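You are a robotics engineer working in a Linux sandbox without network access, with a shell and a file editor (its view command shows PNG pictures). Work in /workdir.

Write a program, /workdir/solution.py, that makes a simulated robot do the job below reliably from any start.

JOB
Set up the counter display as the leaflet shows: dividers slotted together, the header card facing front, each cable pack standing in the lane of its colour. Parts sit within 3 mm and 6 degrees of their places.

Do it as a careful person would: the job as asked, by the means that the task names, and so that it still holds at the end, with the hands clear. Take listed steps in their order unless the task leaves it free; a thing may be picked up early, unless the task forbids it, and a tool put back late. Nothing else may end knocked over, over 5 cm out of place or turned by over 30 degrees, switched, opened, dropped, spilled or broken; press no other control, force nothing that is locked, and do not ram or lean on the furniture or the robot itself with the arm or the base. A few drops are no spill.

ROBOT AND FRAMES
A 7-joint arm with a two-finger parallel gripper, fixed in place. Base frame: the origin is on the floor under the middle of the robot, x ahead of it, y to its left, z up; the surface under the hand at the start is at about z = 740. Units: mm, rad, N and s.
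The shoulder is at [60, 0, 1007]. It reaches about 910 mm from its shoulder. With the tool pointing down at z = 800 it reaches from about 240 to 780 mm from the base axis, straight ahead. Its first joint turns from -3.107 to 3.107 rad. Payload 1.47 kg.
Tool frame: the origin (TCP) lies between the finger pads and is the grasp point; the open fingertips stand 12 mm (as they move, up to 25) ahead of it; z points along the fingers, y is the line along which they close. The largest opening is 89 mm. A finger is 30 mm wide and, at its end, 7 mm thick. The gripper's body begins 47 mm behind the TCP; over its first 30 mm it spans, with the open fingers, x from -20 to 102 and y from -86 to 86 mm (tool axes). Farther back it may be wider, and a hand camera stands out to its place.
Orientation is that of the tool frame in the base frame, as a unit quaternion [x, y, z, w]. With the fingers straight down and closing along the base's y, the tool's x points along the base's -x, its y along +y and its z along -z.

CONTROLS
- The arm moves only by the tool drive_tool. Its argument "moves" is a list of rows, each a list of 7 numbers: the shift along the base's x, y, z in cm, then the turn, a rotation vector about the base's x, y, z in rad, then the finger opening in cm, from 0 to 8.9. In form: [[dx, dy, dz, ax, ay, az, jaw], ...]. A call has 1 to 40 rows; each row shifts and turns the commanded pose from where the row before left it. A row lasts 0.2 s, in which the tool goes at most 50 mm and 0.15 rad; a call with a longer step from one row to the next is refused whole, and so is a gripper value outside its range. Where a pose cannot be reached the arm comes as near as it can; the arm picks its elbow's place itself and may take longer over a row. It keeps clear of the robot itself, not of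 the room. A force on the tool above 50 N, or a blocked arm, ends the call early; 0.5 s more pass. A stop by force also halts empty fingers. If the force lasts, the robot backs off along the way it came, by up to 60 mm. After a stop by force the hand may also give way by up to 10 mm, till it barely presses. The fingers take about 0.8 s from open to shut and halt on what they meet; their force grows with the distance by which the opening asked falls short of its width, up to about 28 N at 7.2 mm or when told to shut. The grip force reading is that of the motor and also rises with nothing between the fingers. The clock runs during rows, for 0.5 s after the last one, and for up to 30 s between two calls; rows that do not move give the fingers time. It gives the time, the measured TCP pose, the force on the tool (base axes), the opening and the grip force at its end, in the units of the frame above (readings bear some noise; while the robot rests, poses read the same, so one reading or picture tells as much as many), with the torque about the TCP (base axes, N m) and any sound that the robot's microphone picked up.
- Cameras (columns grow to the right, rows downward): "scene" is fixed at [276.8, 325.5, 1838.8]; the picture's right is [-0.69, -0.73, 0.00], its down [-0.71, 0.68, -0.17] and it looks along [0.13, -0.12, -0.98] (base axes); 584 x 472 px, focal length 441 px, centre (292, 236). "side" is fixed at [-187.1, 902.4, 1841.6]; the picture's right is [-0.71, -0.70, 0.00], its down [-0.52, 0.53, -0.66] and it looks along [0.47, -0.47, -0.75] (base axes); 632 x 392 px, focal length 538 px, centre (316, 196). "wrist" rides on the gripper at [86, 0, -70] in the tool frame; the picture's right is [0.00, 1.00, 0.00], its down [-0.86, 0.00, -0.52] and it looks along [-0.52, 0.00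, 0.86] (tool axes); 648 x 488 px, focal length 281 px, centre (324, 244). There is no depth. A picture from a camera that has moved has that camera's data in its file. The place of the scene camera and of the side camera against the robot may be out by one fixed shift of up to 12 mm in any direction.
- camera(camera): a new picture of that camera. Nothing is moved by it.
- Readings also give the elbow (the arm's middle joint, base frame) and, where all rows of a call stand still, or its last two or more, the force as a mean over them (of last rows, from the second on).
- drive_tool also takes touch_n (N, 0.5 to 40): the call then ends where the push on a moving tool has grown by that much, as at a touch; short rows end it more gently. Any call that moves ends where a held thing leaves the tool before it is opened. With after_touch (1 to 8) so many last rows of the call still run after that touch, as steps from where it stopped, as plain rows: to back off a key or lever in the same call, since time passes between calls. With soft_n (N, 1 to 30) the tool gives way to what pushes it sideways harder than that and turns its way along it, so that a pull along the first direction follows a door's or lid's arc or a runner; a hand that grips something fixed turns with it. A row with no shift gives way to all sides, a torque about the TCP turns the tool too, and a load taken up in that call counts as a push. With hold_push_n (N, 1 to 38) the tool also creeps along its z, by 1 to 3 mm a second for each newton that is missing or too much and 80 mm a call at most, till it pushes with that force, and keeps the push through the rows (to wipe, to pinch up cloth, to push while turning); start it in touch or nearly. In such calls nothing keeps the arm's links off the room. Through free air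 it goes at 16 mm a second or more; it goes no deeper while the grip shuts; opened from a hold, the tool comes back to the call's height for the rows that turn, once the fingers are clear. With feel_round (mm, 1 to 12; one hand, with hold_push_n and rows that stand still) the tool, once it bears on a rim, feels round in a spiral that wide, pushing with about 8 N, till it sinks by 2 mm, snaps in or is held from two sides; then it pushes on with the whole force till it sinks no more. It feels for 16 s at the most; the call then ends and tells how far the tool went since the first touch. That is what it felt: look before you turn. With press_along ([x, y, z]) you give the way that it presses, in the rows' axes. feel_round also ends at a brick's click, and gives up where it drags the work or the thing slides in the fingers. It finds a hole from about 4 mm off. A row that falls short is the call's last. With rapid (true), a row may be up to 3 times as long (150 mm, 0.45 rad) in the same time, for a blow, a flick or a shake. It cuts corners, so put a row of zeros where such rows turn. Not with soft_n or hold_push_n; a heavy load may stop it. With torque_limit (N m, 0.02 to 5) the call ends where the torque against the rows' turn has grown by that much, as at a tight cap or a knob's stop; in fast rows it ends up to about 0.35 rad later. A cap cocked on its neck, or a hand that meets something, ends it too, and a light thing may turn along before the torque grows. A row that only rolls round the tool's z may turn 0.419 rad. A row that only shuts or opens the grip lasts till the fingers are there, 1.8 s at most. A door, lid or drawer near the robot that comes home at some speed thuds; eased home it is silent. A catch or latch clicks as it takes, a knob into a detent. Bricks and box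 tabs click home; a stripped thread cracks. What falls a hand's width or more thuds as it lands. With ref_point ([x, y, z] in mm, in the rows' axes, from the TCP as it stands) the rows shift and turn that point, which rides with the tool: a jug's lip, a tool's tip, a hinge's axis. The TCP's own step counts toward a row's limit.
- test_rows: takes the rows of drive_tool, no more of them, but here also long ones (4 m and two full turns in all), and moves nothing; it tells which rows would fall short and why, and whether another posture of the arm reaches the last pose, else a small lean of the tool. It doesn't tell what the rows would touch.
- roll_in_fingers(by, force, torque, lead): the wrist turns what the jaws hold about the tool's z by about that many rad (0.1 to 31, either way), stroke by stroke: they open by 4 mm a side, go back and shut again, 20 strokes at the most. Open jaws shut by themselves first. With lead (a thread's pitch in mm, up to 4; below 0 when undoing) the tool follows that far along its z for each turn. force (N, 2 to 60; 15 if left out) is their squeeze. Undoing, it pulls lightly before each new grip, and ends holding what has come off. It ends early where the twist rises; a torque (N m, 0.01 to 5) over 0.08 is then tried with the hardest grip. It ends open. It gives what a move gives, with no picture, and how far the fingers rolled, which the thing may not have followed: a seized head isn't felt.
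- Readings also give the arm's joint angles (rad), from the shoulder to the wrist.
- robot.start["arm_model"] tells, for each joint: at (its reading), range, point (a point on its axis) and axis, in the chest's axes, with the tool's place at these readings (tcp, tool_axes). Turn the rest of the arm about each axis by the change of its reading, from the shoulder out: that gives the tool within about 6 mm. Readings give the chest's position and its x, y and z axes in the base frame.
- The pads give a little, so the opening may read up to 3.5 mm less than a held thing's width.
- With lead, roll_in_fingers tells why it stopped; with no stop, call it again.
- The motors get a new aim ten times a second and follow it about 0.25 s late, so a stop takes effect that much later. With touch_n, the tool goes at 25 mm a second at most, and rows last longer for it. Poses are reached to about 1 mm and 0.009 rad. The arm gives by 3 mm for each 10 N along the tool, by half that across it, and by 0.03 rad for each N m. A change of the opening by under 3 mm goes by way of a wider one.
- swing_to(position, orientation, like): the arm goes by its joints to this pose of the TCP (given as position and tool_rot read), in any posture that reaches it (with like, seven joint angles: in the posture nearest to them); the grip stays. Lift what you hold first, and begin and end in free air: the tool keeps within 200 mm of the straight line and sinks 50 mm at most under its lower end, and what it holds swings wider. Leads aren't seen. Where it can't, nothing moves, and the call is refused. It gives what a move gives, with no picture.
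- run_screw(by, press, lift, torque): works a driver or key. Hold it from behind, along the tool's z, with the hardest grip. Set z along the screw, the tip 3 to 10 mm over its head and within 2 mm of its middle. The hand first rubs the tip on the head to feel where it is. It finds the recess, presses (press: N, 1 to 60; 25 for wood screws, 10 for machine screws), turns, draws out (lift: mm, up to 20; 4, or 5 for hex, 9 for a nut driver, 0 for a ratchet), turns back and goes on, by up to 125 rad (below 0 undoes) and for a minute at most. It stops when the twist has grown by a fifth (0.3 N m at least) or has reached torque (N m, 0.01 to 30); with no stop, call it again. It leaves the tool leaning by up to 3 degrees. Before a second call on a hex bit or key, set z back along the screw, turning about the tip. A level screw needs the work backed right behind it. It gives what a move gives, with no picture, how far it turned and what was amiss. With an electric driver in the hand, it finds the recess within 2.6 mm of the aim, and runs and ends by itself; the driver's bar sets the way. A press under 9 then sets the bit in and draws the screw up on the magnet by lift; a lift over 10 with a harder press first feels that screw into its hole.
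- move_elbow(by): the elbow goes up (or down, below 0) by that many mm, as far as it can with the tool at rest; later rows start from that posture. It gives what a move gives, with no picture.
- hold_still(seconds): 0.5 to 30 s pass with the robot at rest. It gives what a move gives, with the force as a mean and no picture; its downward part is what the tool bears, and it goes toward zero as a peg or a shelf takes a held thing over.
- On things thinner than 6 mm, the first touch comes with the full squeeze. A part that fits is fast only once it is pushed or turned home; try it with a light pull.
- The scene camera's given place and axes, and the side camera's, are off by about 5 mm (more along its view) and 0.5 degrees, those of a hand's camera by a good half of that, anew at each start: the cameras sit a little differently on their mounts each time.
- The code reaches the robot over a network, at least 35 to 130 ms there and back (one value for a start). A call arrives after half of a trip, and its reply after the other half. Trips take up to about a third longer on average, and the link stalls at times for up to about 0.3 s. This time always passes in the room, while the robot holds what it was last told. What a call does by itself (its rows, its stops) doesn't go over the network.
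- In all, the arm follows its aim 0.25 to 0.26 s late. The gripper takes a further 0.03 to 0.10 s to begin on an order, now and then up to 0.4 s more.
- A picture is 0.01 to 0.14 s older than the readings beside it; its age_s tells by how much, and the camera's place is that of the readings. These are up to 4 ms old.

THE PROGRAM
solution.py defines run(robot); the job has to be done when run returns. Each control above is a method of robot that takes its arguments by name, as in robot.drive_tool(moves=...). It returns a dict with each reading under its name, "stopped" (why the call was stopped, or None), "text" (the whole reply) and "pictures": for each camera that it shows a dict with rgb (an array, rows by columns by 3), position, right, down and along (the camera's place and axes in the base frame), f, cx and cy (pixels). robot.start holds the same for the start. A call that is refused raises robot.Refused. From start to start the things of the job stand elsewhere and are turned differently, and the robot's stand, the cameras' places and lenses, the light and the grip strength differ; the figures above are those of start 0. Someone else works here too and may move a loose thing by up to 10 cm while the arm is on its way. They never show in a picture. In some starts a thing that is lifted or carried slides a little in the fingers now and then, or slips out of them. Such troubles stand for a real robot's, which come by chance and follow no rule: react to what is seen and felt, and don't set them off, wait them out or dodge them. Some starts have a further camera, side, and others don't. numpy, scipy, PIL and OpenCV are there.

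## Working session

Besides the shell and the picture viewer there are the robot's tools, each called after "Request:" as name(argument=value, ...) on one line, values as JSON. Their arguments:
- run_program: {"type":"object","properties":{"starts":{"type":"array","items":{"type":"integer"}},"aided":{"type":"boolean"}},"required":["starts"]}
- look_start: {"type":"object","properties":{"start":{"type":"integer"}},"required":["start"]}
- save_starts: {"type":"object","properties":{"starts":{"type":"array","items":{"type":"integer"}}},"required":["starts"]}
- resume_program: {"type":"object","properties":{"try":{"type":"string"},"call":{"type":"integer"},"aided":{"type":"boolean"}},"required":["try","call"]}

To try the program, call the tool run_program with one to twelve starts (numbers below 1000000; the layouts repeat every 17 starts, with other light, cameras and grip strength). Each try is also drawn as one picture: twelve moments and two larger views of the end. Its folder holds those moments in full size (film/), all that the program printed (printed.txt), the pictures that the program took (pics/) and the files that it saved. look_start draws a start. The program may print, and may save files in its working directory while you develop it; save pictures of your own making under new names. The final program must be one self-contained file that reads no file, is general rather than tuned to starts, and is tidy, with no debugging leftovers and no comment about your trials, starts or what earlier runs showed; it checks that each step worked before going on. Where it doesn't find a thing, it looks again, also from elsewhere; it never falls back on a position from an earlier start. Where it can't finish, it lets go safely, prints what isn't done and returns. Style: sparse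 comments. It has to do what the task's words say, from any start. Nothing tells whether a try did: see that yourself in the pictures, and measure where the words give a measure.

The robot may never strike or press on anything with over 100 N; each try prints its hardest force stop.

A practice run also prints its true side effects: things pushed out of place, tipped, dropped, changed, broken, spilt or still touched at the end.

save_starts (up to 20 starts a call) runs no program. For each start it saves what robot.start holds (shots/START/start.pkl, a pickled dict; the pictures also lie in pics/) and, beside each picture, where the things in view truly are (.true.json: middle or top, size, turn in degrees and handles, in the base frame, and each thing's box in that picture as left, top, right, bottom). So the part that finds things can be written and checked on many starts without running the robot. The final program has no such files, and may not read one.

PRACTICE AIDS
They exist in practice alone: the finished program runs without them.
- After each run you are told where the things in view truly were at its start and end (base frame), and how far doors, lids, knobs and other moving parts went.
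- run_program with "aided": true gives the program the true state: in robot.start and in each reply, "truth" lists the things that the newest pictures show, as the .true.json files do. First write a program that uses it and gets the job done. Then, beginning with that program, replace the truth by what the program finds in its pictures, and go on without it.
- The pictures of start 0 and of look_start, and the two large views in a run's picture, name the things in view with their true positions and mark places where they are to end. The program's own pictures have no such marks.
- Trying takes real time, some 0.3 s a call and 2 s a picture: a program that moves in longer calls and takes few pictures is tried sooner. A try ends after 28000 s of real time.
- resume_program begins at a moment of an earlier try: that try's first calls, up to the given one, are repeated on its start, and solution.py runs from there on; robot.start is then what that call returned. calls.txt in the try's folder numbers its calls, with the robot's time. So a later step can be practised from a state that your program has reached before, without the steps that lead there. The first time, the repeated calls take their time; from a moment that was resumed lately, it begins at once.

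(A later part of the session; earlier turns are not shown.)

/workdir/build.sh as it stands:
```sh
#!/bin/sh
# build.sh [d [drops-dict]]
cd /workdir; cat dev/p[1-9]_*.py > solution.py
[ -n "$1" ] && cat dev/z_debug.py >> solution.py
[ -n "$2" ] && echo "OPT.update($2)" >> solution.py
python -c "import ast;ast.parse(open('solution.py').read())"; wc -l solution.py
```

```bash
cd /workdir && cat -n dev/p6_job.py
```

```text
     1	# The job.
     2	
     3	NEEDED = [(RACK, "wood", 1), (LONG, "white", 1), (SHORT, "white", 3), (CARD, "green", 1),
     4	          *((PACK, colour, 2) for colour in COLOURS)]
     5	SWEEPS = [(540, 90, range(-50, 101, 25)), (370, -90, range(85, -66, -25)),
     6	          (440, 90, range(-62, 100, 25)), (620, -90, range(88, -63, -25))]
     7	PATIENCE, TRIES = 12, 14
     8	LOOKOUT, ALL_ROUND = 965.0, rad([-135, -45, 45, 135])
     9	HOVER, ENTERED = 72.0, 32.0
    10	FEELERS = [(0, 0), (0, 0), (0, 0), (1.2, 0), (-1.2, 0), (0, 1.2), (0, -1.2), (2.2, 0), (-2.2, 0), (0, 0)]
    11	
    12	
    13	class Job:
    14	    def __init__(self, robot):
    15	        self.robot, self.arm = robot, Arm(robot)
    16	        self.lens = Lens(robot.start["pictures"]["wrist"], self.arm.pose)
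    17	        self.stand = self.table = self.plan = self.hold = self.spot = None
    18	        self.things, self.lost, self.steps, self.failed = [], [], [], []
    19	
    20	    @property
    21	    def places(self):
    22	        return [place for step in self.steps for place in step]
    23	
    24	    @property
    25	    def loose(self):
    26	        placed = [place.part for place in self.places]
    27	        return [thing for thing in self.things if thing.kind in PARTS and thing not in placed]
    28	
    29	    def assign(self, place, part):
    30	        self.stand.riders = [rider for rider in self.stand.riders if rider is not place.part] + [part] * bool(part)
    31	        place.part = part
    32	
    33	    # Looking
    34	
    35	    def look(self):
    36	        picture = self.robot.camera(camera="wrist")["pictures"]["wrist"]
    37	        return View(picture, self.arm.pose, self.arm.opening, self.lens)
    38	
    39	    def look_from(self, pose):
    40	        while crowding(within_reach(pose), UP, OPEN, self.things) == np.inf:
    41	            pose = shifted(pose, 30 * UP)
    42	        self.arm.jaw = OPEN
    43	        self.arm.go(within_reach(pose))
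    44	        return self.look()
    45	
    46	    def tour(self, poses):
    47	        """Views from those of some poses that the arm gets to."""
    48	        views = []
    49	        for pose in poses:
    50	            with suppress(Trouble):
    51	                views.append(self.look_from(pose))
    52	        return views or [self.look()]
    53	
    54	    def sweep(self, r, turn, angles):
    55	        return self.tour(self.lens.aimed(polar(r, a, TABLE), a + rad(turn), rad(25), 460) for a in rad(angles))
    56	
    57	    def look_around(self, target, headings, height=LOOKOUT):
    58	        distance = (height - self.lens.aimed(target, 0, 0, 1)[2, 3]) / self.lens.mount[2, 2]
    59	        rolls = np.clip(np.sort(wrap(azimuth(target) - headings)), -2.8, 2.8)
    60	        return self.tour(self.lens.aimed(target, azimuth(target) - roll, 0, distance) for roll in rolls)
    61	
    62	    def take_stock(self):
    63	        """Sweeps the table till the stand and all parts are found."""
    64	        views = []
    65	        for sweep in SWEEPS:
    66	            views += self.sweep(*sweep)
    67	            if not self.stand:
    68	                self.lens.set_balance(views)
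    69	                self.find_stand(views)
    70	            if self.stand and sweep is not SWEEPS[0] and self.find_parts(views):
    71	                self.table = bare_table(views, self.things)
    72	                self.things += leaflets(self.table, self.things)
    73	                return
    74	        raise Trouble("not all parts were found" if self.stand else "the stand was not found")
    75	
    76	    def find_stand(self, views):
    77	        """The stand is the dark box with four coloured labels; it also serves to calibrate the camera."""
    78	        for _, box in search(views, STAND, "dark", []):
    79	            close = self.look_around(box.middle, box.front + rad([0, 90, 180, 270])) if radius(box.middle) > 280 else []
    80	            for pose in (box.pose, box.pose @ HALF_TURN) if close else ():
    81	                stand = replace(box, pose=pose)
    82	                calibrate(self.lens, close, stand)
    83	                lanes, clearness = read_labels(close, stand.pose)
    84	                if clearness > 0.15:
    85	                    stand.riders = [Thing(LABEL, c, stand.pose @ frame((x, FRONT, 0))) for x, c in zip(LANES, lanes)]
    86	                    calibrate(self.lens, close + views, stand)
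    87	                    self.stand, self.things, self.steps = stand, [stand, *stand.riders], steps(stand, lanes)
    88	                    return
    89	                self.lens.mount = self.lens.given
    90	
    91	    def find_parts(self, views):
    92	        """Adds the parts that are not known yet; tells whether all are now."""
    93	        complete = True
    94	        for kind, paint, count in NEEDED:
    95	            missing = count - sum((t.kind, t.paint) == (kind, paint) for t in self.things)
    96	            if missing:
    97	                found = [thing for score, thing in search(views, kind, paint, self.things) if score > 0.13][:missing]
    98	                self.things += found + [Thing(HOLDER, "wood", card.pose) for card in found if kind is CARD]
    99	                complete &= len(found) == missing
   100	        return complete
   101	
   102	    def follow_stand(self, views):
   103	        """Keeps up with small shifts of the stand; tells whether it is still seen there."""
   104	        pose, share = fit(views, self.stand, self.things, ON_TABLE)
   105	        if share > 0.3:
   106	            self.stand.move(pose)
   107	        return share > 0.3
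   108	
   109	    def find_stand_again(self):
   110	        old = self.stand.pose
   111	        views = self.look_around(self.stand.middle, azimuth(old[:3, 3]) + ALL_ROUND, CRUISE)
   112	        for sweep in SWEEPS:
   113	            for _, pose in [(0, old), *sightings(views, STAND, "dark", [])]:
   114	                for turn in (np.eye(4), HALF_TURN):
   115	                    self.stand.move(pose @ turn)
   116	                    self.stand.move(fit(views, self.stand, self.things, ON_TABLE, (14, 8))[0])
   117	                    if read_labels(views, self.stand.pose)[1] > 0.15 and self.follow_stand(views):
   118	                        return
   119	            self.stand.move(old)
   120	            views += self.sweep(*sweep)
   121	        raise Trouble("the stand was not found again")
   122	
   123	    def find_again(self, part, views):
   124	        """Finds a part that has fallen or been moved: in these views or in sweeps, then from close by."""
   125	        covered = any(not other.standing and other.gap(part.hull) < 10 for other in self.loose)
   126	        for sweep in SWEEPS:
   127	            pose, score = locate(views, part, self.things, self.table)
   128	            if score > 0.2:
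   129	                seen = replace(part, pose=pose)
   130	                height = max(seen.hull[:, 2].max() + 60, LOOKOUT)
   131	                close = self.look_around(seen.middle, azimuth(seen.middle) + ALL_ROUND, height)
   132	                pose, score = locate(close, seen, self.things, self.table, 50)
   133	            part.checked = score > 0.4
   134	            if part.checked or covered:
   135	                part.pose = pose if part.checked else part.pose
   136	                self.lost.remove(part)
   137	                self.things.append(part)
   138	                return
   139	            views = views + self.sweep(*sweep)
   140	        raise Trouble(f"the {part} was not found again")
   141	
   142	    def lose(self, part):
   143	        self.things.remove(part)
   144	        self.lost.append(part)
   145	
   146	    def review(self, spot):
   147	        """Looks round a spot and finds again whatever is no longer where it was."""
   148	        views = self.look_around(spot * (1, 1, 0) + TABLE * UP, azimuth(spot) + ALL_ROUND, CRUISE - 40)
   149	        near = [thing for thing in (self.stand, *self.loose) if np.linalg.norm((thing.middle - spot)[:2]) < 220]
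   150	        doubt = self.stand in near and not self.follow_stand(views)
   151	        for part in list(self.lost):
   152	            self.find_again(part, views)
   153	        if doubt and not self.follow_stand(views):
   154	            self.find_stand_again()
   155	        for part in self.loose:
   156	            if part in near:
   157	                pose, share = measure(views, part, self.things)
   158	                part.checked = share > 0.45
   159	                if part.checked:
   160	                    part.pose = pose
   161	                else:
   162	                    self.lose(part)
   163	                    self.find_again(part, views)
   164	
   165	    # Handling
   166	
   167	    def approach(self, plan):
   168	        """Measures a standing part from close by, with the hand above it."""
   169	        part = plan.part
   170	        side = -part.pose[:3, 1]
   171	        if part.kind is not CARD and side @ outward(part.pose) > 0:
   172	            side = -side
   173	        aside = {PACK: 0, CARD: 60}.get(part.kind, 40)
   174	        view = self.look_from(shifted(plan.pick, 80 * UP + aside * side))
   175	        pose, share = measure([view], part, self.things)
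   176	        if share > 0.5:
   177	            part.pose = pose
   178	        elif not part.checked:
   179	            raise Trouble(f"the {part} is not where it was")
   180	        part.checked = False
   181	
   182	    def reach(self, plan):
   183	        """Feels its way down to where the hand begins its way in to a part."""
   184	        self.arm.jaw = plan.grip.jaws[0]
   185	        self.arm.go(shifted(plan.pick, plan.way_in), step=5, touch_n=6)
   186	        self.arm.trim(shifted(plan.pick, plan.way_in), [(0, 0, 25)], 0.8)
   187	
   188	    def grasp(self, plan):
   189	        arm, part, grip = self.arm, plan.part, plan.grip
   190	        if part.standing and plan.final:
   191	            self.approach(plan)
   192	            arm.jaw = grip.jaws[0]
   193	            arm.glide(shifted(plan.pick, 1.6 * plan.way_in), shifted(plan.pick, plan.way_in), step=12)
   194	        else:
   195	            self.reach(plan)
   196	        stop = plan.pick @ frame((0, 0, -7 * grip.by_edges))
   197	        if went := arm.line(stop, step=5 if part.standing else 2.5, touch_n=4):
   198	            arm.trim(stop, [(0, 0, 25)], 0.8)
   199	            if grip.by_edges:
   200	                arm.line(arm.aim @ frame((0, 0, 12)), step=0.6, touch_n=3)
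   201	            arm.grip(max(grip.width - 12, 0))
   202	        if not (went and max(0.5 * grip.width, grip.width - 5) < arm.opening < grip.width + 2):
   203	            arm.grip(grip.jaws[0])
   204	            arm.line(shifted(plan.pick, plan.way_in), step=5, touch_n=8)
   205	            raise Trouble(f"the {part} was not gripped" if went else f"the hand met something near the {part}")
   206	        # The pads square the part up and centre it; in their plane it stays as it was.
   207	        off = twist(inv(arm.pose) @ plan.pick) * (1, 0, 1, 0, 1, 0)
   208	        self.plan, self.hold = plan, frame(off[:3], off[3:]) @ inv(grip.tool)
   209	
   210	    def see_hold(self, view, slack, slides):
   211	        """Measures how the held part sits in the fingers, where it may have slid down by one of some lengths."""
   212	        part = replace(self.plan.part, pose=self.arm.pose @ self.hold)
   213	        pose, share = fit_from([view], part, [], slack, [shifted(part.pose, -slide * UP) for slide in slides])
   214	        if share > 0.3:
   215	            self.hold = inv(self.arm.pose) @ pose
   216	
   217	    def carry(self, goal):
   218	        """Takes the held part above a tool pose, no higher than it needs to clear what is in the way."""
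   219	        arm, part = self.arm, self.plan.part
   220	        arm.glide(shifted(arm.aim, 30 * UP), step=8)
   221	        if self.plan.grip.by_edges:
   222	            self.see_hold(self.look(), (2, 3, 0.5, 0.005, 0.005, 0.04), (0, -3, 3))
   223	        points = np.vstack([apply(self.hold, part.kind.hull), *map(corners, hand_boxes(arm.opening))])
   224	
   225	        def raised(T):
   226	            return within_reach(shifted(T, (level - apply(T, points)[:, 2].min()) * UP))
   227	
   228	        for level in TABLE + np.array([80, 130, 205, 285]):
   229	            first, hops = raised(arm.aim), arm.hops(raised(goal), 0.3, raised)
   230	            route = [first] + [pose for pose, _ in hops]
   231	            swept = np.vstack([apply(between(a, b, share), points)
   232	                               for a, b in zip(route, route[1:]) for share in (0, 0.25, 0.5, 0.75, 1)])
   233	            if min(thing.gap(swept) for thing in self.things if thing is not part) > 18:
   234	                break
   235	        arm.glide(way_up(arm.aim, first[2, 3])[0], first, step=16)
   236	        arm.swing(hops)
   237	
   238	    def take_aim(self, plan):
   239	        """Sees how the part hangs and where the stand is; gives the tool pose that seats the part."""
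   240	        if plan.final:
   241	            view = self.look()
   242	            if plan.part.kind is PACK:
   243	                self.see_hold(view, (0.7, 2, 4, 0.05, 0.01, 0.03), (0, 5, 10, 15))
   244	            part = replace(plan.part, pose=self.arm.pose @ self.hold)
   245	            others = [thing for thing in self.things if thing is not plan.part] + [part]
   246	            if part.kind in (LONG, SHORT):
   247	                # A held divider lies in the tool's middle plane, so any offset seen is the camera's.
   248	                pose, share = fit([view], part, others, (0, 0.5, 0, 0, 0, 0), (4, 2, 2))
   249	                if share > 0.5:
   250	                    self.lens.mount = shifted(self.lens.mount, (part.pose - pose)[:3, 3] @ self.arm.pose[:3, :3])
   251	            pose, share = fit([view], self.stand, others, ON_TABLE)
   252	            if share < 0.2:
   253	                raise Trouble("the stand is not where it was")
   254	            self.stand.move(pose)
   255	        return plan.goal @ inv(self.hold)
   256	
   257	    def set_down(self, plan):
   258	        arm, kind, base = self.arm, plan.part.kind, plan.place.base
   259	        half = kind.size[0] / 2
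   260	        stride, force, torque = (20, 3, 1) if kind is PACK else (2.5, 4, 0.2)
   261	        ahead = -45 * self.stand.pose[:3, 1] * (kind is PACK and plan.final)
   262	        self.carry(shifted(plan.goal @ inv(self.hold), ahead))
   263	        goal = self.take_aim(plan)
   264	        arm.glide(way_up(goal, arm.aim[2, 3])[0], shifted(goal, HOVER * UP), step=16)
   265	        # It counts as down when it is lower than anything that it can catch on; it may have slid in the fingers.
   266	        down = max(plan.early + 2.5, 15 if kind is SHORT or (base and base.kind is RACK) else 28)
   267	        along = 0.0
   268	        for across, turn in FEELERS:
   269	            goal = self.take_aim(plan) @ self.hold @ upright(along, across, 0, turn / half) @ inv(self.hold)
   270	            arm.trim(shifted(goal, HOVER * UP), apply(self.hold, [(-half, 0, 0), (half, 0, 0)]), 0.5)
   271	            if arm.feel_down(shifted(goal, ENTERED * UP), stride, force, torque):
   272	                arm.line(shifted(arm.aim, ((plan.early or -4) - ENTERED) * UP), step=1.2, touch_n=5)
   273	            if base and base is not self.stand and (arm.pose - goal)[2, 3] > down:
   274	                arm.feel_round()
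   275	            if (arm.pose - goal)[2, 3] < down:
   276	                plan.part.pose = plan.goal
   277	                return self.release()
   278	            along += 0.8 * np.clip(arm.torque @ (goal @ self.hold)[:3, 1] / 0.15, -1, 1) * plan.final
   279	            arm.glide(shifted(arm.aim, (HOVER - (arm.pose - goal)[2, 3]) * UP), step=8)
   280	        raise Trouble(f"the {plan.part} does not go in")
   281	
   282	    def release(self):
   283	        arm, jaw, self.plan = self.arm, self.plan.grip.jaws[1], None
   284	        arm.grip(jaw)
   285	        arm.glide(shifted(arm.aim, way_out(arm.aim, arm.aim @ self.hold)), step=8)
   286	        arm.rise()
   287	
   288	    def drag(self, plan):
   289	        arm, part = self.arm, plan.part
   290	        self.reach(plan)
   291	        arm.line(shifted(plan.pick, 8 * UP), step=5, touch_n=3)
   292	        arm.line(shifted(arm.aim, -16 * UP), step=1.5, touch_n=3)
   293	        arm.press_along(((plan.goal @ part.kind.pivot)[:3, 3] - part.middle) * (1, 1, 0))
   294	        part.pose = plan.goal
   295	        arm.rise()
   296	
   297	    def move(self, plan):
   298	        """Carries out a plan, and keeps in mind where and with which grip it fails."""
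   299	        part = plan.part
   300	        part.handled += 1
   301	        try:
   302	            if plan.grip.width:
   303	                self.grasp(plan)
   304	                self.set_down(plan)
   305	            else:
   306	                self.drag(plan)
   307	        except Trouble as why:
   308	            self.spot = self.arm.pose[:3, 3]
   309	            if not isinstance(why, Slip):
   310	                self.failed.append(plan.drop if self.plan else plan.pick)
   311	                if not (self.plan or part.standing):
   312	                    part.barred += (plan.grip.width,)
   313	            raise
   314	        for thing in self.things:
   315	            thing.barred = ()
   316	
   317	    def set_aside(self, part):
   318	        """Moves a part to where it can be gripped better; tells whether there was a way."""
   319	        homes = [place for place in self.places if not place.part]
   320	        plan = detour(part, homes, self.things, self.table, self.arm.chain, self.failed)
   321	        if plan:
   322	            self.move(plan)
   323	            self.review(part.middle)
   324	        return bool(plan)
   325	
   326	    def bring(self, places):
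   327	        """One move toward filling these places; parts that lie astray on the stand go first."""
   328	        for place, part in itertools.product(places, self.loose):
   329	            if place.holds(part):
   330	                return self.assign(place, part)
   331	        loose = [part for part in self.loose if part.handled < PATIENCE]
   332	        astray = [part for part in loose
   333	                  if (np.abs(apply(inv(self.stand.pose), part.hull)[:, :2]) < (122, 48)).all(1).any()]
   334	        wanted = [part for part in loose if any(place.takes(part) for place in places)]
   335	        near = [part for part in loose if part.handled < 2 and part not in wanted
   336	                and any(part.gap(other.hull) < 40 for other in wanted)]
   337	
   338	        def unblocked(part, place, turn):
   339	            column = np.vstack([apply(shifted(place.pose(), up * UP), part.kind.hull) for up in range(0, 60, 6)])
   340	            return all(other.gap(column) > 0 for other in astray if other is not part)
   341	
   342	        for parts in (astray, wanted, near):
   343	            plan = choose(places, [part for part in parts if part in wanted], top_grips(places[0].kind),
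   344	                          self.things, self.arm.chain, self.failed, unblocked)
   345	            if plan:
   346	                self.move(plan)
   347	                return self.assign(plan.place, plan.part)
   348	            if any(self.set_aside(part) for part in parts):
   349	                return
   350	        self.failed.clear()
   351	        for part in wanted:
   352	            self.spot, part.barred = part.middle, ()
   353	        raise Trouble(f"there is no way to bring the {places[0].name}")
   354	
   355	    def inspect(self, places):
   356	        """Looks at the parts in these places and reopens those that are off."""
   357	        self.spot, dividers = self.stand.middle, places[0].paint == "white"
   358	        headings = self.stand.front + rad([-40, 140 if dividers else 40])
   359	        views = self.look_around(self.stand.middle + 35 * UP, headings, LOOKOUT + 15)
   360	        if not self.follow_stand(views):
   361	            raise Trouble("the stand is not where it was")
   362	        for place in places:
   363	            part = place.part
   364	            slack = (2, 2, 0, 0.03 * (part.kind is CARD), 0, 0.03)
   365	            pose, share = fit(views, part, self.things, slack)
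   366	            if share < 0.5:
   367	                starts = [shifted(part.pose, high * UP) for high in (5, 15, 25, 35)]
   368	                raised, better = fit_from(views, part, self.things, (2, 2, 3, 0.03, 0.03, 0.03), starts)
   369	                pose, share = (raised, better) if better > share + 0.15 else (pose, share)
   370	            part.pose = righted(views, part, pose)
   371	            if share < 0.25 or not place.holds(part):
   372	                self.assign(place, None)
   373	            if share < 0.25:
   374	                self.lose(part)
   375	        if self.lost:
   376	            raise Trouble(f"the {self.lost[0]} is not in its place")
   377	
   378	    def withdraw(self):
   379	        """Puts back what the hand holds and lifts it clear."""
   380	        arm = self.arm
   381	        with suppress(Trouble):
   382	            if self.plan and arm.holding():
   383	                part = self.plan.part
   384	                rest = next((t for t in self.things if t.kind in GROOVES and t.gap(part.hull) < -5), None)
   385	                origin = Place(part.kind, part.paint, rest, inv(rest.pose) @ part.pose if rest else part.pose)
   386	                self.set_down(Plan(origin, part, self.plan.grip))
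   387	        with suppress(Trouble):
   388	            if self.plan and arm.holding():
   389	                arm.line(shifted(arm.aim, (TABLE - arm.aim[2, 3]) * UP), step=4, touch_n=4)
   390	        if self.plan:
   391	            part, held = self.plan.part, arm.pose @ self.hold
   392	            if held[:3, 0] @ part.pose[:3, 0] < 0.8:
   393	                part.pose = held
   394	            self.lose(part)
   395	            self.release()
   396	        arm.rise()
   397	
   398	    def fill(self, steps):
   399	        """Does the last of these steps, and what has come undone of the others."""
   400	        shown = [place for step in steps for place in step if (place.paint == "white") == (steps[-1][0].paint == "white")]
   401	        self.spot, troubled = self.stand.middle, False
   402	        for _ in range(TRIES):
   403	            try:
   404	                if troubled:
   405	                    self.withdraw()
   406	                    self.review(self.spot)
   407	                troubled = False
   408	                for step in steps:
   409	                    while empty := [place for place in step if not place.part]:
   410	                        self.bring(empty)
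   411	                self.inspect(shown)
   412	                if all(place.part for place in shown):
   413	                    return
   414	            except Trouble as why:
   415	                print(f"Trying again: {why}.")
   416	                troubled = True
   417	        raise Trouble("a step would not work")
   418	
   419	
   420	def run(robot):
   421	    job = Job(robot)
   422	    try:
   423	        job.take_stock()
   424	        for count in range(len(job.steps)):
   425	            job.fill(job.steps[:count + 1])
   426	    except Trouble as why:
   427	        print(f"Stopped: {why}.")
   428	        with suppress(Trouble):
   429	            job.withdraw()
   430	    undone = [place.name for place in job.places if not place.part] if job.steps else ["everything"]
   431	    print(f"Not done: {'; '.join(undone)}." if undone else "The display is set up.")
```

```bash
cd /workdir && cat dev/z_debug.py dev/score.py dev/replay.py dev/tr.sh dev/calls.py dev/ed.py; ls runs | tail -40
```

```text
import pickle, time, traceback
np.set_printoptions(precision=1, suppress=True, linewidth=200)
TR = []; LOG = []; ST = {}
OPT = dict(drops={}, most=4, steps=None, cap=1100, drag=0, moved=0, again=0, late=22, wall=1800)
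class Cut(BaseException): pass
def tr(*x): TR.append(f"{len(LOG)} " + ' '.join(f'{v:.2f}' if isinstance(v, float) else str(v) for v in x))
SN = {}
def snap():
    i = ST.pop('snap', 0)
    if i:
        j = ST['job']; rep = LOG[i - 1][2]
        SN[i] = dict(pic=rep['pictures']['wrist'], truth=rep.get('truth'), pose=j.arm.pose, opening=j.arm.opening, mount=j.lens.mount, given=j.lens.given, balance=j.lens.balance, things=[(t.kind.name, t.paint, j.arm.pose @ j.hold if h else t.pose.copy(), h) for t in j.things for h in [bool(j.plan) and t is j.plan.part]])
class Rec:
    def __init__(s, r): s.r, s.start, s.Refused = r, r.start, r.Refused
    def __getattr__(s, n):
        def f(**k):
            snap(); fake = False
            if len(LOG) > OPT['cap'] or time.time() - ST['t0'] > OPT['wall']: raise Cut
            if n == 'swing_to' and ST.get('drop') is not None:
                a = ST['job'].arm; way = np.array(k['position']) - a.pose[:3, 3]; c = max(int(np.linalg.norm(way) / 22), 1)
                if ST['drop'] < c: n_, k = 'drive_tool', dict(moves=[[*map(float, way / c / 10), 0, 0, 0, a.jaw / 10]] * c); return getattr(s, n_)(**k)
                ST['drop'] -= c
            if n == 'drive_tool' and ST.get('drop') is not None:
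                m = k['moves']
                if ST['drop'] < len(m):
                    d = ST['drop']; w = ST['job'].arm.opening / 10 + 0.5
                    k = dict(moves=m[:d] + [[*r[:6], w] for r in m[d:d + 3]]); fake = True; ST['drop'] = None
                else: ST['drop'] -= len(m)
            try: rep = getattr(s.r, n)(**k)
            except s.r.Refused as e: LOG.append((n, k, str(e))); tr('REFUSED', str(e)[:200]); raise
            if fake:
                rep = dict(s.r.drive_tool(moves=[[0, 0, 0, 0, 0, 0, m[0][6]]])); rep['stopped'] = 'practice: the held thing left the tool'
            LOG.append((n, k, rep))
            if n == 'camera': ST['snap'] = len(LOG)
            if rep.get('truth'): ST['truth'] = rep['truth']
            if rep.get('stopped'): tr('   stop:', rep['stopped'][:60], np.array(rep['contact_force']), np.array(rep['position']))
            if 'feel_round' in k: tr('  FEEL', [l for l in rep['text'].split('\n') if 'feel' in l or 'felt' in l][:2])
            return rep
        return f
def deg6(T): t = twist(T); return np.concatenate([t[:3], np.degrees(t[3:])])
def spy(owner, name, say, before=None):
    old = owner[name] if isinstance(owner, dict) else getattr(owner, name)
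    def new(*a, **k):
        if before: before(*a, **k)
        ST['d'] = ST.get('d', 0) + (name in ('fit_from', 'search', 'locate'))
        try: r = old(*a, **k)
        finally: ST['d'] -= name in ('fit_from', 'search', 'locate')
        if not ST['d'] and say: say(r, *a, **k)
        return r
    if isinstance(owner, dict): owner[name] = new
    else: setattr(owner, name, new)
def _fit(r, views, thing, *a, **k): tr('  fit', thing, float(r[1]), deg6(inv(thing.pose) @ r[0]))
def _loc(a, goal):
    j = ST['job']; return deg6(inv(goal @ j.hold) @ a.pose @ j.hold) if j.plan else deg6(inv(goal) @ a.pose)
def _state(t):
    c = [q for q in ST.get('truth') or [] if q['name'] == str(t)]; q = min(c, key=lambda q: np.linalg.norm(q['centre'] - t.middle), default=None)
    return (t.middle, 'up', (t.pose[2, :3] * 100).round(), 'TRUE', *((q['centre'] - t.middle, q['tilt']) if q else ()))
def _tilt(T): return round(np.degrees(np.arccos(np.clip(-T[2, 2], -1, 1))))
def _carry(j, goal):
    p = OPT['drops'].get(j.plan.part.kind.name, 0) if id(j.plan.part) not in ST else OPT['again']
    if ST.get('n', 0) < OPT['most'] and ST['rng'].random() < p:
        ST[id(j.plan.part)] = 1; ST['n'] = ST.get('n', 0) + 1; ST['drop'] = int(ST['rng'].integers(3, OPT['late'])); tr('INJECT', ST['drop'])
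def _plan(j, p):
    if p.final and p.part.standing and ('m', id(p.part)) not in ST and ST['rng'].random() < OPT['moved']:
        ST['m', id(p.part)] = 1
        for _ in range(50):
            a = ST['rng'].random() * 6.3; T = shifted(p.part.pose, ST['rng'].uniform(10, 100) * np.array([np.cos(a), np.sin(a), 0])) @ upright(0, 0, 0, ST['rng'].normal() * .3)
            if p.part.kind is PACK and min(t.gap(apply(T, PACK.hull)) for t in j.things if t is not p.part) > 15: tr('BELIEF', (T - p.part.pose)[:2, 3]); p.part.pose = T; break
    tr('PLAN', p.place.name or 'aside ' + (p.place.base.kind.name if p.place.base else 'table'), '|', p.part, p.part.middle.round(), 'tilts', _tilt(p.pick), _tilt(p.drop), 'w', p.grip.width, 'to', (p.goal @ p.part.kind.pivot)[:3, 3].round(), p.goal[2, :3].round())
_detour = detour
def detour(part, homes, things, table, chain, failed):
    if part.lying and ('d', id(part)) not in ST:
        ST['d', id(part)] = 1
        if ST['rng'].random() < OPT['drag'] and (p := choose(perches(part, things, table)[-1], [part], presses(part), things, chain, failed)): tr('FORCED DRAG'); return p
    t0 = time.process_time(); p = _detour(part, homes, things, table, chain, failed); tr('detour' if p else 'NOPLAN', part, time.process_time() - t0); return p
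_steps = steps
def steps(*a): s = _steps(*a); return [s[k] for k in OPT['steps']] if OPT['steps'] else s
G = globals()
spy(G, 'fit', _fit); spy(G, 'fit_from', _fit)
spy(G, 'search', lambda r, v, kind, paint, *a: tr('search', kind.name, paint, [(round(float(s), 2), *t.middle[:2].round().astype(int).tolist()) for s, t in r]))
spy(G, 'calibrate', lambda r, lens, v, st: tr('calib', lens.mount[:3, 3], st.pose[:3, 3], 'labels', read_labels(v[:4], st.pose)[1]))
spy(G, 'locate', lambda r, v, t, *a: tr('LOCATE', t, len(v), float(r[1]), *_state(replace(t, pose=r[0]))))
spy(Job, 'move', None, _plan)
spy(Arm, 'press_along', lambda r, a, s: tr('  DRAGGED', s, a.pose[:3, 3], a.force))
spy(Arm, 'trim', lambda r, a, goal, *x: tr('  trim', _loc(a, goal)))
spy(Arm, 'feel_down', lambda r, a, goal, *x: tr('  down' if r else '  CATCH', _loc(a, goal), a.force, (a.torque * 100).round()))
spy(Job, 'grasp', lambda r, j, p: tr('  held', j.arm.opening, deg6(inv(p.pick) @ j.arm.pose)))
spy(Job, 'carry', lambda r, j, g: (ST.update(drop=None), tr('  carried', round(j.plan.part.kind.lowest(j.arm.pose @ j.hold) - TABLE))), _carry)
spy(Job, 'release', None, lambda j: tr('  seated', deg6(inv(j.plan.goal) @ j.arm.pose @ j.hold), 'w', j.arm.opening))
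spy(Job, 'review', lambda r, j, s: [tr('REVIEW', t, *_state(t)) for t in j.loose if t.checked and not t.standing])
spy(Job, 'inspect', lambda r, j, pl: [tr('INSPECT', p.name, bool(p.part), min((deg6(inv(p.pose(s) @ p.kind.pivot) @ t.pose @ p.kind.pivot) for s in p.turns), key=lambda e: abs(e[5]))) for p, t in ST['pl']], lambda j, pl: ST.update(pl=[(p, p.part) for p in pl]))
spy(Job, '__init__', lambda r, j, *a: ST.update(job=j))
_print = print
def print(*a): tr('PRINT', *a); _print(*a)
_run = run
def run(robot):
    ST['t0'] = t0 = time.time(); ST['rng'] = np.random.default_rng(int(robot.start['pictures']['wrist']['rgb'].sum()))
    try: _run(Rec(robot))
    except Cut: print('CUT OFF')
    except BaseException: print(traceback.format_exc()[-700:])
    tr('time', time.time() - t0, time.process_time())
    open('trace.txt', 'w').write('\n'.join(TR) + '\n')
    snap(); pickle.dump((dict(robot.start), LOG, SN), open('rec.pkl', 'wb'))
exec(open('/workdir/dev/replay.py').read())
def truth_rel(truth):
    st=[t for t in truth if t['name']=='display stand'][0]; S=upright(*st['centre'][:2],TABLE,rad(st['yaw'])); out=[]
    for t in truth:
        if t['name'] in KINDS and t is not st:
            p=apply(inv(S),t['centre'])
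            if abs(p[0])<130 and abs(p[1])<60:
                k=KINDS[t['name']][0]
                goal={LONG:(0,MIDLINE,30),SHORT:(round(p[0]/60)*60,MIDLINE,30),CARD:(0,CARD_SLOT,91.5),PACK:(round((p[0]-30)/60)*60+30,ROWS[int(p[1]<-4)],55)}[k]
                out.append((t['name'][:6],goal,p-goal,np.degrees(wrap(rad(t['yaw']-st['yaw']),np.pi/2)),t['tilt']))
    return out
if __name__=='__main__':
  for d in sys.argv[1:]:
    SN=replay(d); print(d)
    for n,g,e,y,t in truth_rel(SN[max(SN)]['truth']): print(' ',n,g[:2],e.round(1),round(y,1),t)
"""replay(dir, upto): runs the try's own solution.py on its recorded replies; SN[call] = snapshots after each stand/part fit"""
import pickle,sys,os,copy,glob; sys.path.insert(0,'/workdir')
from mont import mont
def record(d): return pickle.load(open(glob.glob(f'/workdir/runs/{d}')[0]+'/rec.pkl','rb'))
def replay(d): return record(d)[2]
def deg6(T): t = twist(T); return np.concatenate([t[:3], np.degrees(t[3:])])
exec(open('/workdir/dev/load.py').read())
BY={k.name:k for k in globals().copy().values() if isinstance(k,Kind)}
def state(s):
    lens=Lens(s['pic'],s['pose']); lens.mount,lens.given,lens.balance=s['mount'],s['given'],s['balance']
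    return View(s['pic'],s['pose'],s['opening'],lens),[Thing(BY[k],p,T) for k,p,T,h in s['things']]
def show(SN,calls,cols=2,sc=1,out='/tmp/a.png',reach=2):
    ims=[]
    for c in calls:
        v,th=state(SN[c]); ims.append(draw(v,[t for t in th if t.paint!='wood'],th,reach,sc))
    mont(ims,out,cols,1)
def near(SN,c): return max(k for k in SN if k<=c)
def crops(items,cols=2,out='/tmp/a.png',size=(320,250),sc=2):
    """items: (dir, call, (x,y))"""
    ims=[]; last=None
    for d,c,(x,y) in items:
        if d!=last: SN=replay(d); last=d
        v,th=state(SN[near(SN,c)]); im=draw(v,[t for t in th if t.paint!='wood'],th,2,sc); ims.append(im[int(sc*y):int(sc*(y+size[1])),int(sc*x):int(sc*(x+size[0]))])
    mont(ims,out,cols,1)
def wire(v,pose,boxes,sc,im,col=(255,0,255)):
    for b in boxes:
        c=corners(b)
        for i in range(8):
            for j in range(i):
                if (c[i]!=c[j]).sum()==1:
                    p=((v.pixels(apply(pose,c[[i,j]]))+.5)*sc-.5).round().astype(int); cv2.line(im,tuple(p[0]),tuple(p[1]),col,1)
def around(v,point,size=(200,150),sc=2,wires=()):
    im=cv2.resize((255*np.clip(v.raw*v.lens.balance/255,0,1)**.8).astype(np.uint8),None,fx=sc,fy=sc,interpolation=cv2.INTER_CUBIC)
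    for t in wires: wire(v,t.pose,t.kind.boxes,sc,im)
    x,y=np.clip(v.pixels(np.array(point,float))-np.array(size)/2,0,np.array([648,488])-size).astype(int)
    return im[y*sc:(y+size[1])*sc,x*sc:(x+size[0])*sc]
#!/bin/sh
# tr.sh RUN FROM TO [all]
P="fit |search|calib|trim|down|carried|FEEL|detour|INJECT|practice"; [ -n "$4" ] && P="search|calib"
grep -vE "$P" /workdir/runs/$1/trace.txt | awk -v a=$2 -v b=$3 '$1>=a && $1<=b' | sed -e 's/stopped in row [0-9]*: //; s/the force on the tool changed by as much a*/touch/; s/ divider//g; s/  */ /g; s/Trying again: //' | cut -c1-160
exec(open('/workdir/dev/replay.py').read())
d,a,b=sys.argv[1],int(sys.argv[2]),int(sys.argv[3])
start,LOG,SN=record(d)
for j in range(a-1,b):
    n,k,rep=LOG[j]
    if not isinstance(rep,dict): print(j+1,n,rep); continue
    if n=='camera': continue
    m=np.array(k.get('moves',[[0]*7])); T=frame(rep['position'],Rotation.from_quat(rep['tool_rot']).as_rotvec())
    print(j+1,n[:5],len(m),(m[:,:3].sum(0)*10).round(1),m[-1,6].round(1),'t',rep['clock'],rep['position'],'z',T[:3,2].round(2),'w',rep['grip_width'],'F',rep['contact_force'],'q',np.round(rep['joint angles'],1),(rep.get('stopped') or '')[:int(sys.argv[4]) if len(sys.argv)>4 else 40],rep.get('sound') or '')
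def sub(p,*pairs):
    p='/workdir/dev/'+p; s=open(p).read()
    for a,b in pairs:
        assert s.count(a)==1,(p,a,s.count(a)); s=s.replace(a,b)
    open(p,'w').write(s)
016_start74
016_start75
016_start79
016_start80
017_start85
017_start86
017_start87
017_start88
017_start89
017_start90
017_start91
017_start92
017_start93
017_start95
017_start96
017_start97
018_start102
018_start103
018_start104
018_start105
018_start106
018_start107
018_start108
018_start109
018_start110
018_start111
018_start112
018_start113
019_start119
019_start120
019_start121
019_start122
019_start123
019_start124
019_start125
019_start126
019_start127
019_start128
019_start132
019_start133
```

```bash
cd /workdir && cp -r dev dev_019 && ./build.sh && tail -5 solution.py
```

```text
1659 solution.py
        print(f"Stopped: {why}.")
        with suppress(Trouble):
            job.withdraw()
    undone = [place.name for place in job.places if not place.part] if job.steps else ["everything"]
    print(f"Not done: {'; '.join(undone)}." if undone else "The display is set up.")
```

Request:
run_program(starts=[136,137,138,139])

```text
start 136: the program ran to its end; ended at 935 s after 554 calls; force stops 0; side effects: none; picture: runs/020_start136/film.png
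truly, at the start (base frame, mm): display stand middle [491.0, 271.0, 769.0], turned -85.0 degrees; long divider middle [510.0, 580.0, 770.0], turned -90.0 degrees; short divider middle [460.0, 640.0, 770.0], turned -90.0 degrees; short divider middle [460.0, 520.0, 770.0], turned -90.0 degrees; short divider middle [560.0, 580.0, 770.0], turned -90.0 degrees; header card middle [579.0, 0.0, 831.0], turned -90.0 degrees; red cable pack middle [317.0, 21.0, 791.0], turned -164.0 degrees; red cable pack middle [353.0, -83.0, 791.0], turned -96.0 degrees; yellow cable pack middle [404.0, 91.0, 791.0], turned -85.0 degrees; yellow cable pack middle [511.0, -160.0, 791.0], turned -63.0 degrees; blue cable pack middle [429.0, -54.0, 791.0], turned -71.0 degrees; blue cable pack middle [330.0, 174.0, 791.0], turned -80.0 degrees; orange cable pack middle [511.0, 29.0, 791.0], turned -105.0 degrees; orange cable pack middle [283.0, 94.0, 791.0], turned -98.0 degrees
truly, at the end (base frame, mm): display stand middle [496.0, 270.0, 769.0], turned -85.0 degrees; long divider middle [492.0, 270.0, 770.0], turned -86.0 degrees; short divider middle [492.0, 270.0, 770.0], turned -175.0 degrees; short divider middle [496.0, 210.0, 770.0], turned -176.0 degrees; short divider middle [488.0, 330.0, 770.0], turned -176.0 degrees; header card middle [539.0, 274.0, 831.0], turned -85.0 degrees; red cable pack middle [463.0, 358.0, 795.0], turned 93.0 degrees; red cable pack middle [507.0, 362.0, 795.0], turned 92.0 degrees; yellow cable pack middle [467.0, 299.0, 795.0], turned -86.0 degrees; yellow cable pack middle [511.0, 302.0, 795.0], turned -86.0 degrees; blue cable pack middle [516.0, 242.0, 795.0], turned -86.0 degrees; blue cable pack middle [472.0, 240.0, 795.0], turned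 95.0 degrees; orange cable pack middle [521.0, 182.0, 795.0], turned -86.0 degrees; orange cable pack middle [478.0, 180.0, 795.0], turned 94.0 degrees
The display is set up.

start 137: the program ran to its end; ended at 817 s after 470 calls; force stops 0; side effects: none; picture: runs/020_start137/film.png
truly, at the start (base frame, mm): display stand middle [416.0, 181.0, 769.0], turned -112.0 degrees; long divider middle [510.0, 480.0, 770.0], turned -90.0 degrees; short divider middle [460.0, 540.0, 770.0], turned -90.0 degrees; short divider middle [460.0, 420.0, 770.0], turned -90.0 degrees; short divider middle [560.0, 480.0, 770.0], turned -90.0 degrees; header card middle [579.0, -100.0, 831.0], turned -90.0 degrees; red cable pack middle [499.0, -78.0, 791.0], turned -85.0 degrees; red cable pack middle [345.0, -191.0, 791.0], turned -87.0 degrees; yellow cable pack middle [384.0, -15.0, 791.0], turned -63.0 degrees; yellow cable pack middle [397.0, -254.0, 791.0], turned -93.0 degrees; blue cable pack middle [290.0, -105.0, 791.0], turned -98.0 degrees; blue cable pack middle [481.0, -2.0, 791.0], turned -75.0 degrees; orange cable pack middle [505.0, -146.0, 791.0], turned -130.0 degrees; orange cable pack middle [292.0, -34.0, 791.0], turned -95.0 degrees
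truly, at the end (base frame, mm): display stand middle [418.0, 179.0, 769.0], turned -112.0 degrees; long divider middle [415.0, 181.0, 770.0], turned -112.0 degrees; short divider middle [392.0, 125.0, 770.0], turned 158.0 degrees; short divider middle [414.0, 181.0, 770.0], turned 158.0 degrees; short divider middle [438.0, 236.0, 770.0], turned 157.0 degrees; header card middle [458.0, 163.0, 831.0], turned -112.0 degrees; red cable pack middle [429.0, 272.0, 795.0], turned -111.0 degrees; red cable pack middle [469.0, 257.0, 795.0], turned -110.0 degrees; yellow cable pack middle [404.0, 217.0, 795.0], turned -114.0 degrees; yellow cable pack middle [447.0, 200.0, 795.0], turned -113.0 degrees; blue cable pack middle [384.0, 162.0, 795.0], turned 68.0 degrees; blue cable pack middle [424.0, 145.0, 795.0], turned -111.0 degrees; orange cable pack middle [400.0, 90.0, 795.0], turned -110.0 degrees; orange cable pack middle [360.0, 107.0, 795.0], turned 70.0 degrees
The display is set up.

start 138: the program ran to its end; ended at 951 s after 546 calls; force stops 0; side effects: none; picture: runs/020_start138/film.png
truly, at the start (base frame, mm): display stand middle [444.0, 258.0, 769.0], turned -97.0 degrees; long divider middle [510.0, 530.0, 770.0], turned -90.0 degrees; short divider middle [460.0, 590.0, 770.0], turned -90.0 degrees; short divider middle [460.0, 470.0, 770.0], turned -90.0 degrees; short divider middle [560.0, 530.0, 770.0], turned -90.0 degrees; header card middle [579.0, -50.0, 831.0], turned -90.0 degrees; red cable pack middle [447.0, -12.0, 791.0], turned -97.0 degrees; red cable pack middle [364.0, -17.0, 791.0], turned -44.0 degrees; yellow cable pack middle [406.0, 59.0, 791.0], turned -79.0 degrees; yellow cable pack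 middle [467.0, -122.0, 791.0], turned -75.0 degrees; blue cable pack middle [307.0, -187.0, 791.0], turned -51.0 degrees; blue cable pack middle [483.0, 88.0, 791.0], turned -86.0 degrees; orange cable pack middle [505.0, -30.0, 791.0], turned -89.0 degrees; orange cable pack middle [294.0, -32.0, 791.0], turned -72.0 degrees
truly, at the end (base frame, mm): display stand middle [447.0, 257.0, 769.0], turned -97.0 degrees; long divider middle [443.0, 257.0, 770.0], turned -97.0 degrees; short divider middle [437.0, 197.0, 770.0], turned 173.0 degrees; short divider middle [444.0, 257.0, 770.0], turned 173.0 degrees; short divider middle [450.0, 317.0, 770.0], turned 173.0 degrees; header card middle [491.0, 251.0, 831.0], turned -97.0 degrees; red cable pack middle [432.0, 351.0, 795.0], turned 83.0 degrees; red cable pack middle [476.0, 344.0, 795.0], turned 82.0 degrees; yellow cable pack middle [425.0, 290.0, 795.0], turned 85.0 degrees; yellow cable pack middle [470.0, 284.0, 795.0], turned -97.0 degrees; blue cable pack middle [462.0, 224.0, 795.0], turned -97.0 degrees; blue cable pack middle [418.0, 231.0, 795.0], turned 83.0 degrees; orange cable pack middle [454.0, 165.0, 795.0], turned 82.0 degrees; orange cable pack middle [412.0, 170.0, 795.0], turned 84.0 degrees
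The display is set up.

start 139: the program ran to its end; ended at 800 s after 455 calls; force stops 0; side effects: none; picture: runs/020_start139/film.png
truly, at the start (base frame, mm): display stand middle [220.0, 467.0, 769.0], turned -47.0 degrees; long divider middle [57.0, 735.0, 770.0], turned -45.0 degrees; short divider middle [-21.0, 742.0, 770.0], turned -45.0 degrees; short divider middle [64.0, 658.0, 770.0], turned -45.0 degrees; short divider middle [92.0, 771.0, 770.0], turned -45.0 degrees; header card middle [515.0, 374.0, 831.0], turned -45.0 degrees; red cable pack middle [389.0, 274.0, 791.0], turned -42.0 degrees; red cable pack middle [317.0, 184.0, 791.0], turned -54.0 degrees; yellow cable pack middle [224.0, 290.0, 791.0], turned -50.0 degrees; yellow cable pack middle [458.0, 121.0, 791.0], turned -47.0 degrees; blue cable pack middle [399.0, 67.0, 791.0], turned -27.0 degrees; blue cable pack middle [396.0, 401.0, 791.0], turned -56.0 degrees; orange cable pack middle [467.0, 255.0, 791.0], turned -58.0 degrees; orange cable pack middle [343.0, 235.0, 791.0], turned -56.0 degrees
truly, at the end (base frame, mm): display stand middle [221.0, 468.0, 769.0], turned -47.0 degrees; long divider middle [218.0, 465.0, 770.0], turned -47.0 degrees; short divider middle [218.0, 466.0, 770.0], turned -136.0 degrees; short divider middle [258.0, 421.0, 770.0], turned -137.0 degrees; short divider middle [177.0, 509.0, 770.0], turned -137.0 degrees; header card middle [252.0, 499.0, 831.0], turned -47.0 degrees; red cable pack middle [140.0, 515.0, 795.0], turned 131.0 degrees; red cable pack middle [172.0, 546.0, 795.0], turned 134.0 degrees; yellow cable pack middle [180.0, 472.0, 795.0], turned -46.0 degrees; yellow cable pack middle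 [213.0, 502.0, 795.0], turned -49.0 degrees; blue cable pack middle [255.0, 458.0, 795.0], turned -48.0 degrees; blue cable pack middle [223.0, 428.0, 795.0], turned 133.0 degrees; orange cable pack middle [296.0, 415.0, 795.0], turned 135.0 degrees; orange cable pack middle [263.0, 385.0, 795.0], turned 134.0 degrees
The display is set up.
```

```bash
cd /workdir && ls runs/020_start136 runs/020_start136/film | head -40; ls runs/020_start136/pics | tail -5; head -c 600 runs/020_start136/calls.txt; cat runs/020_start136/printed.txt; ls runs/019_start121
```

```text
runs/020_start136:
calls.txt
film
film.png
pics
printed.txt
solution.py

runs/020_start136/film:
00_0s.png
01_24s.png
02_66s.png
03_123s.png
04_176s.png
05_221s.png
06_308s.png
07_382s.png
08_529s.png
09_659s.png
10_863s.png
11_935s.png
584_wrist.png
600_wrist.json
600_wrist.png
604_wrist.json
604_wrist.png
1 0.8 s drive_tool
2 2.9 s swing_to
3 5.7 s swing_to
4 5.7 s camera
5 7.0 s swing_to
6 7.1 s camera
7 8.6 s swing_to
8 8.7 s camera
9 10.8 s swing_to
10 10.8 s camera
11 12.3 s swing_to
12 12.4 s camera
13 14.5 s swing_to
14 14.6 s camera
15 16.6 s swing_to
16 16.6 s camera
17 23.7 s swing_to
18 26.6 s drive_tool
19 26.7 s camera
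20 28.3 s drive_tool
21 30.9 s swing_to
22 33.2 s drive_tool
23 33.3 s camera
24 35.0 s drive_tool
25 37.4 s swing_to
26 39.6 s drive_tool
27 39.6 s camera
28 41.3 s drive_tool
29 43.8 s swing_to
30 46.0 s drive_tool
31 46.0 s camera
32 55.4 s drive_tool
33 57.1 s swiThe display is set up.
calls.txt
film
film.png
pics
printed.txt
rec.pkl
solution.py
trace.txt
```

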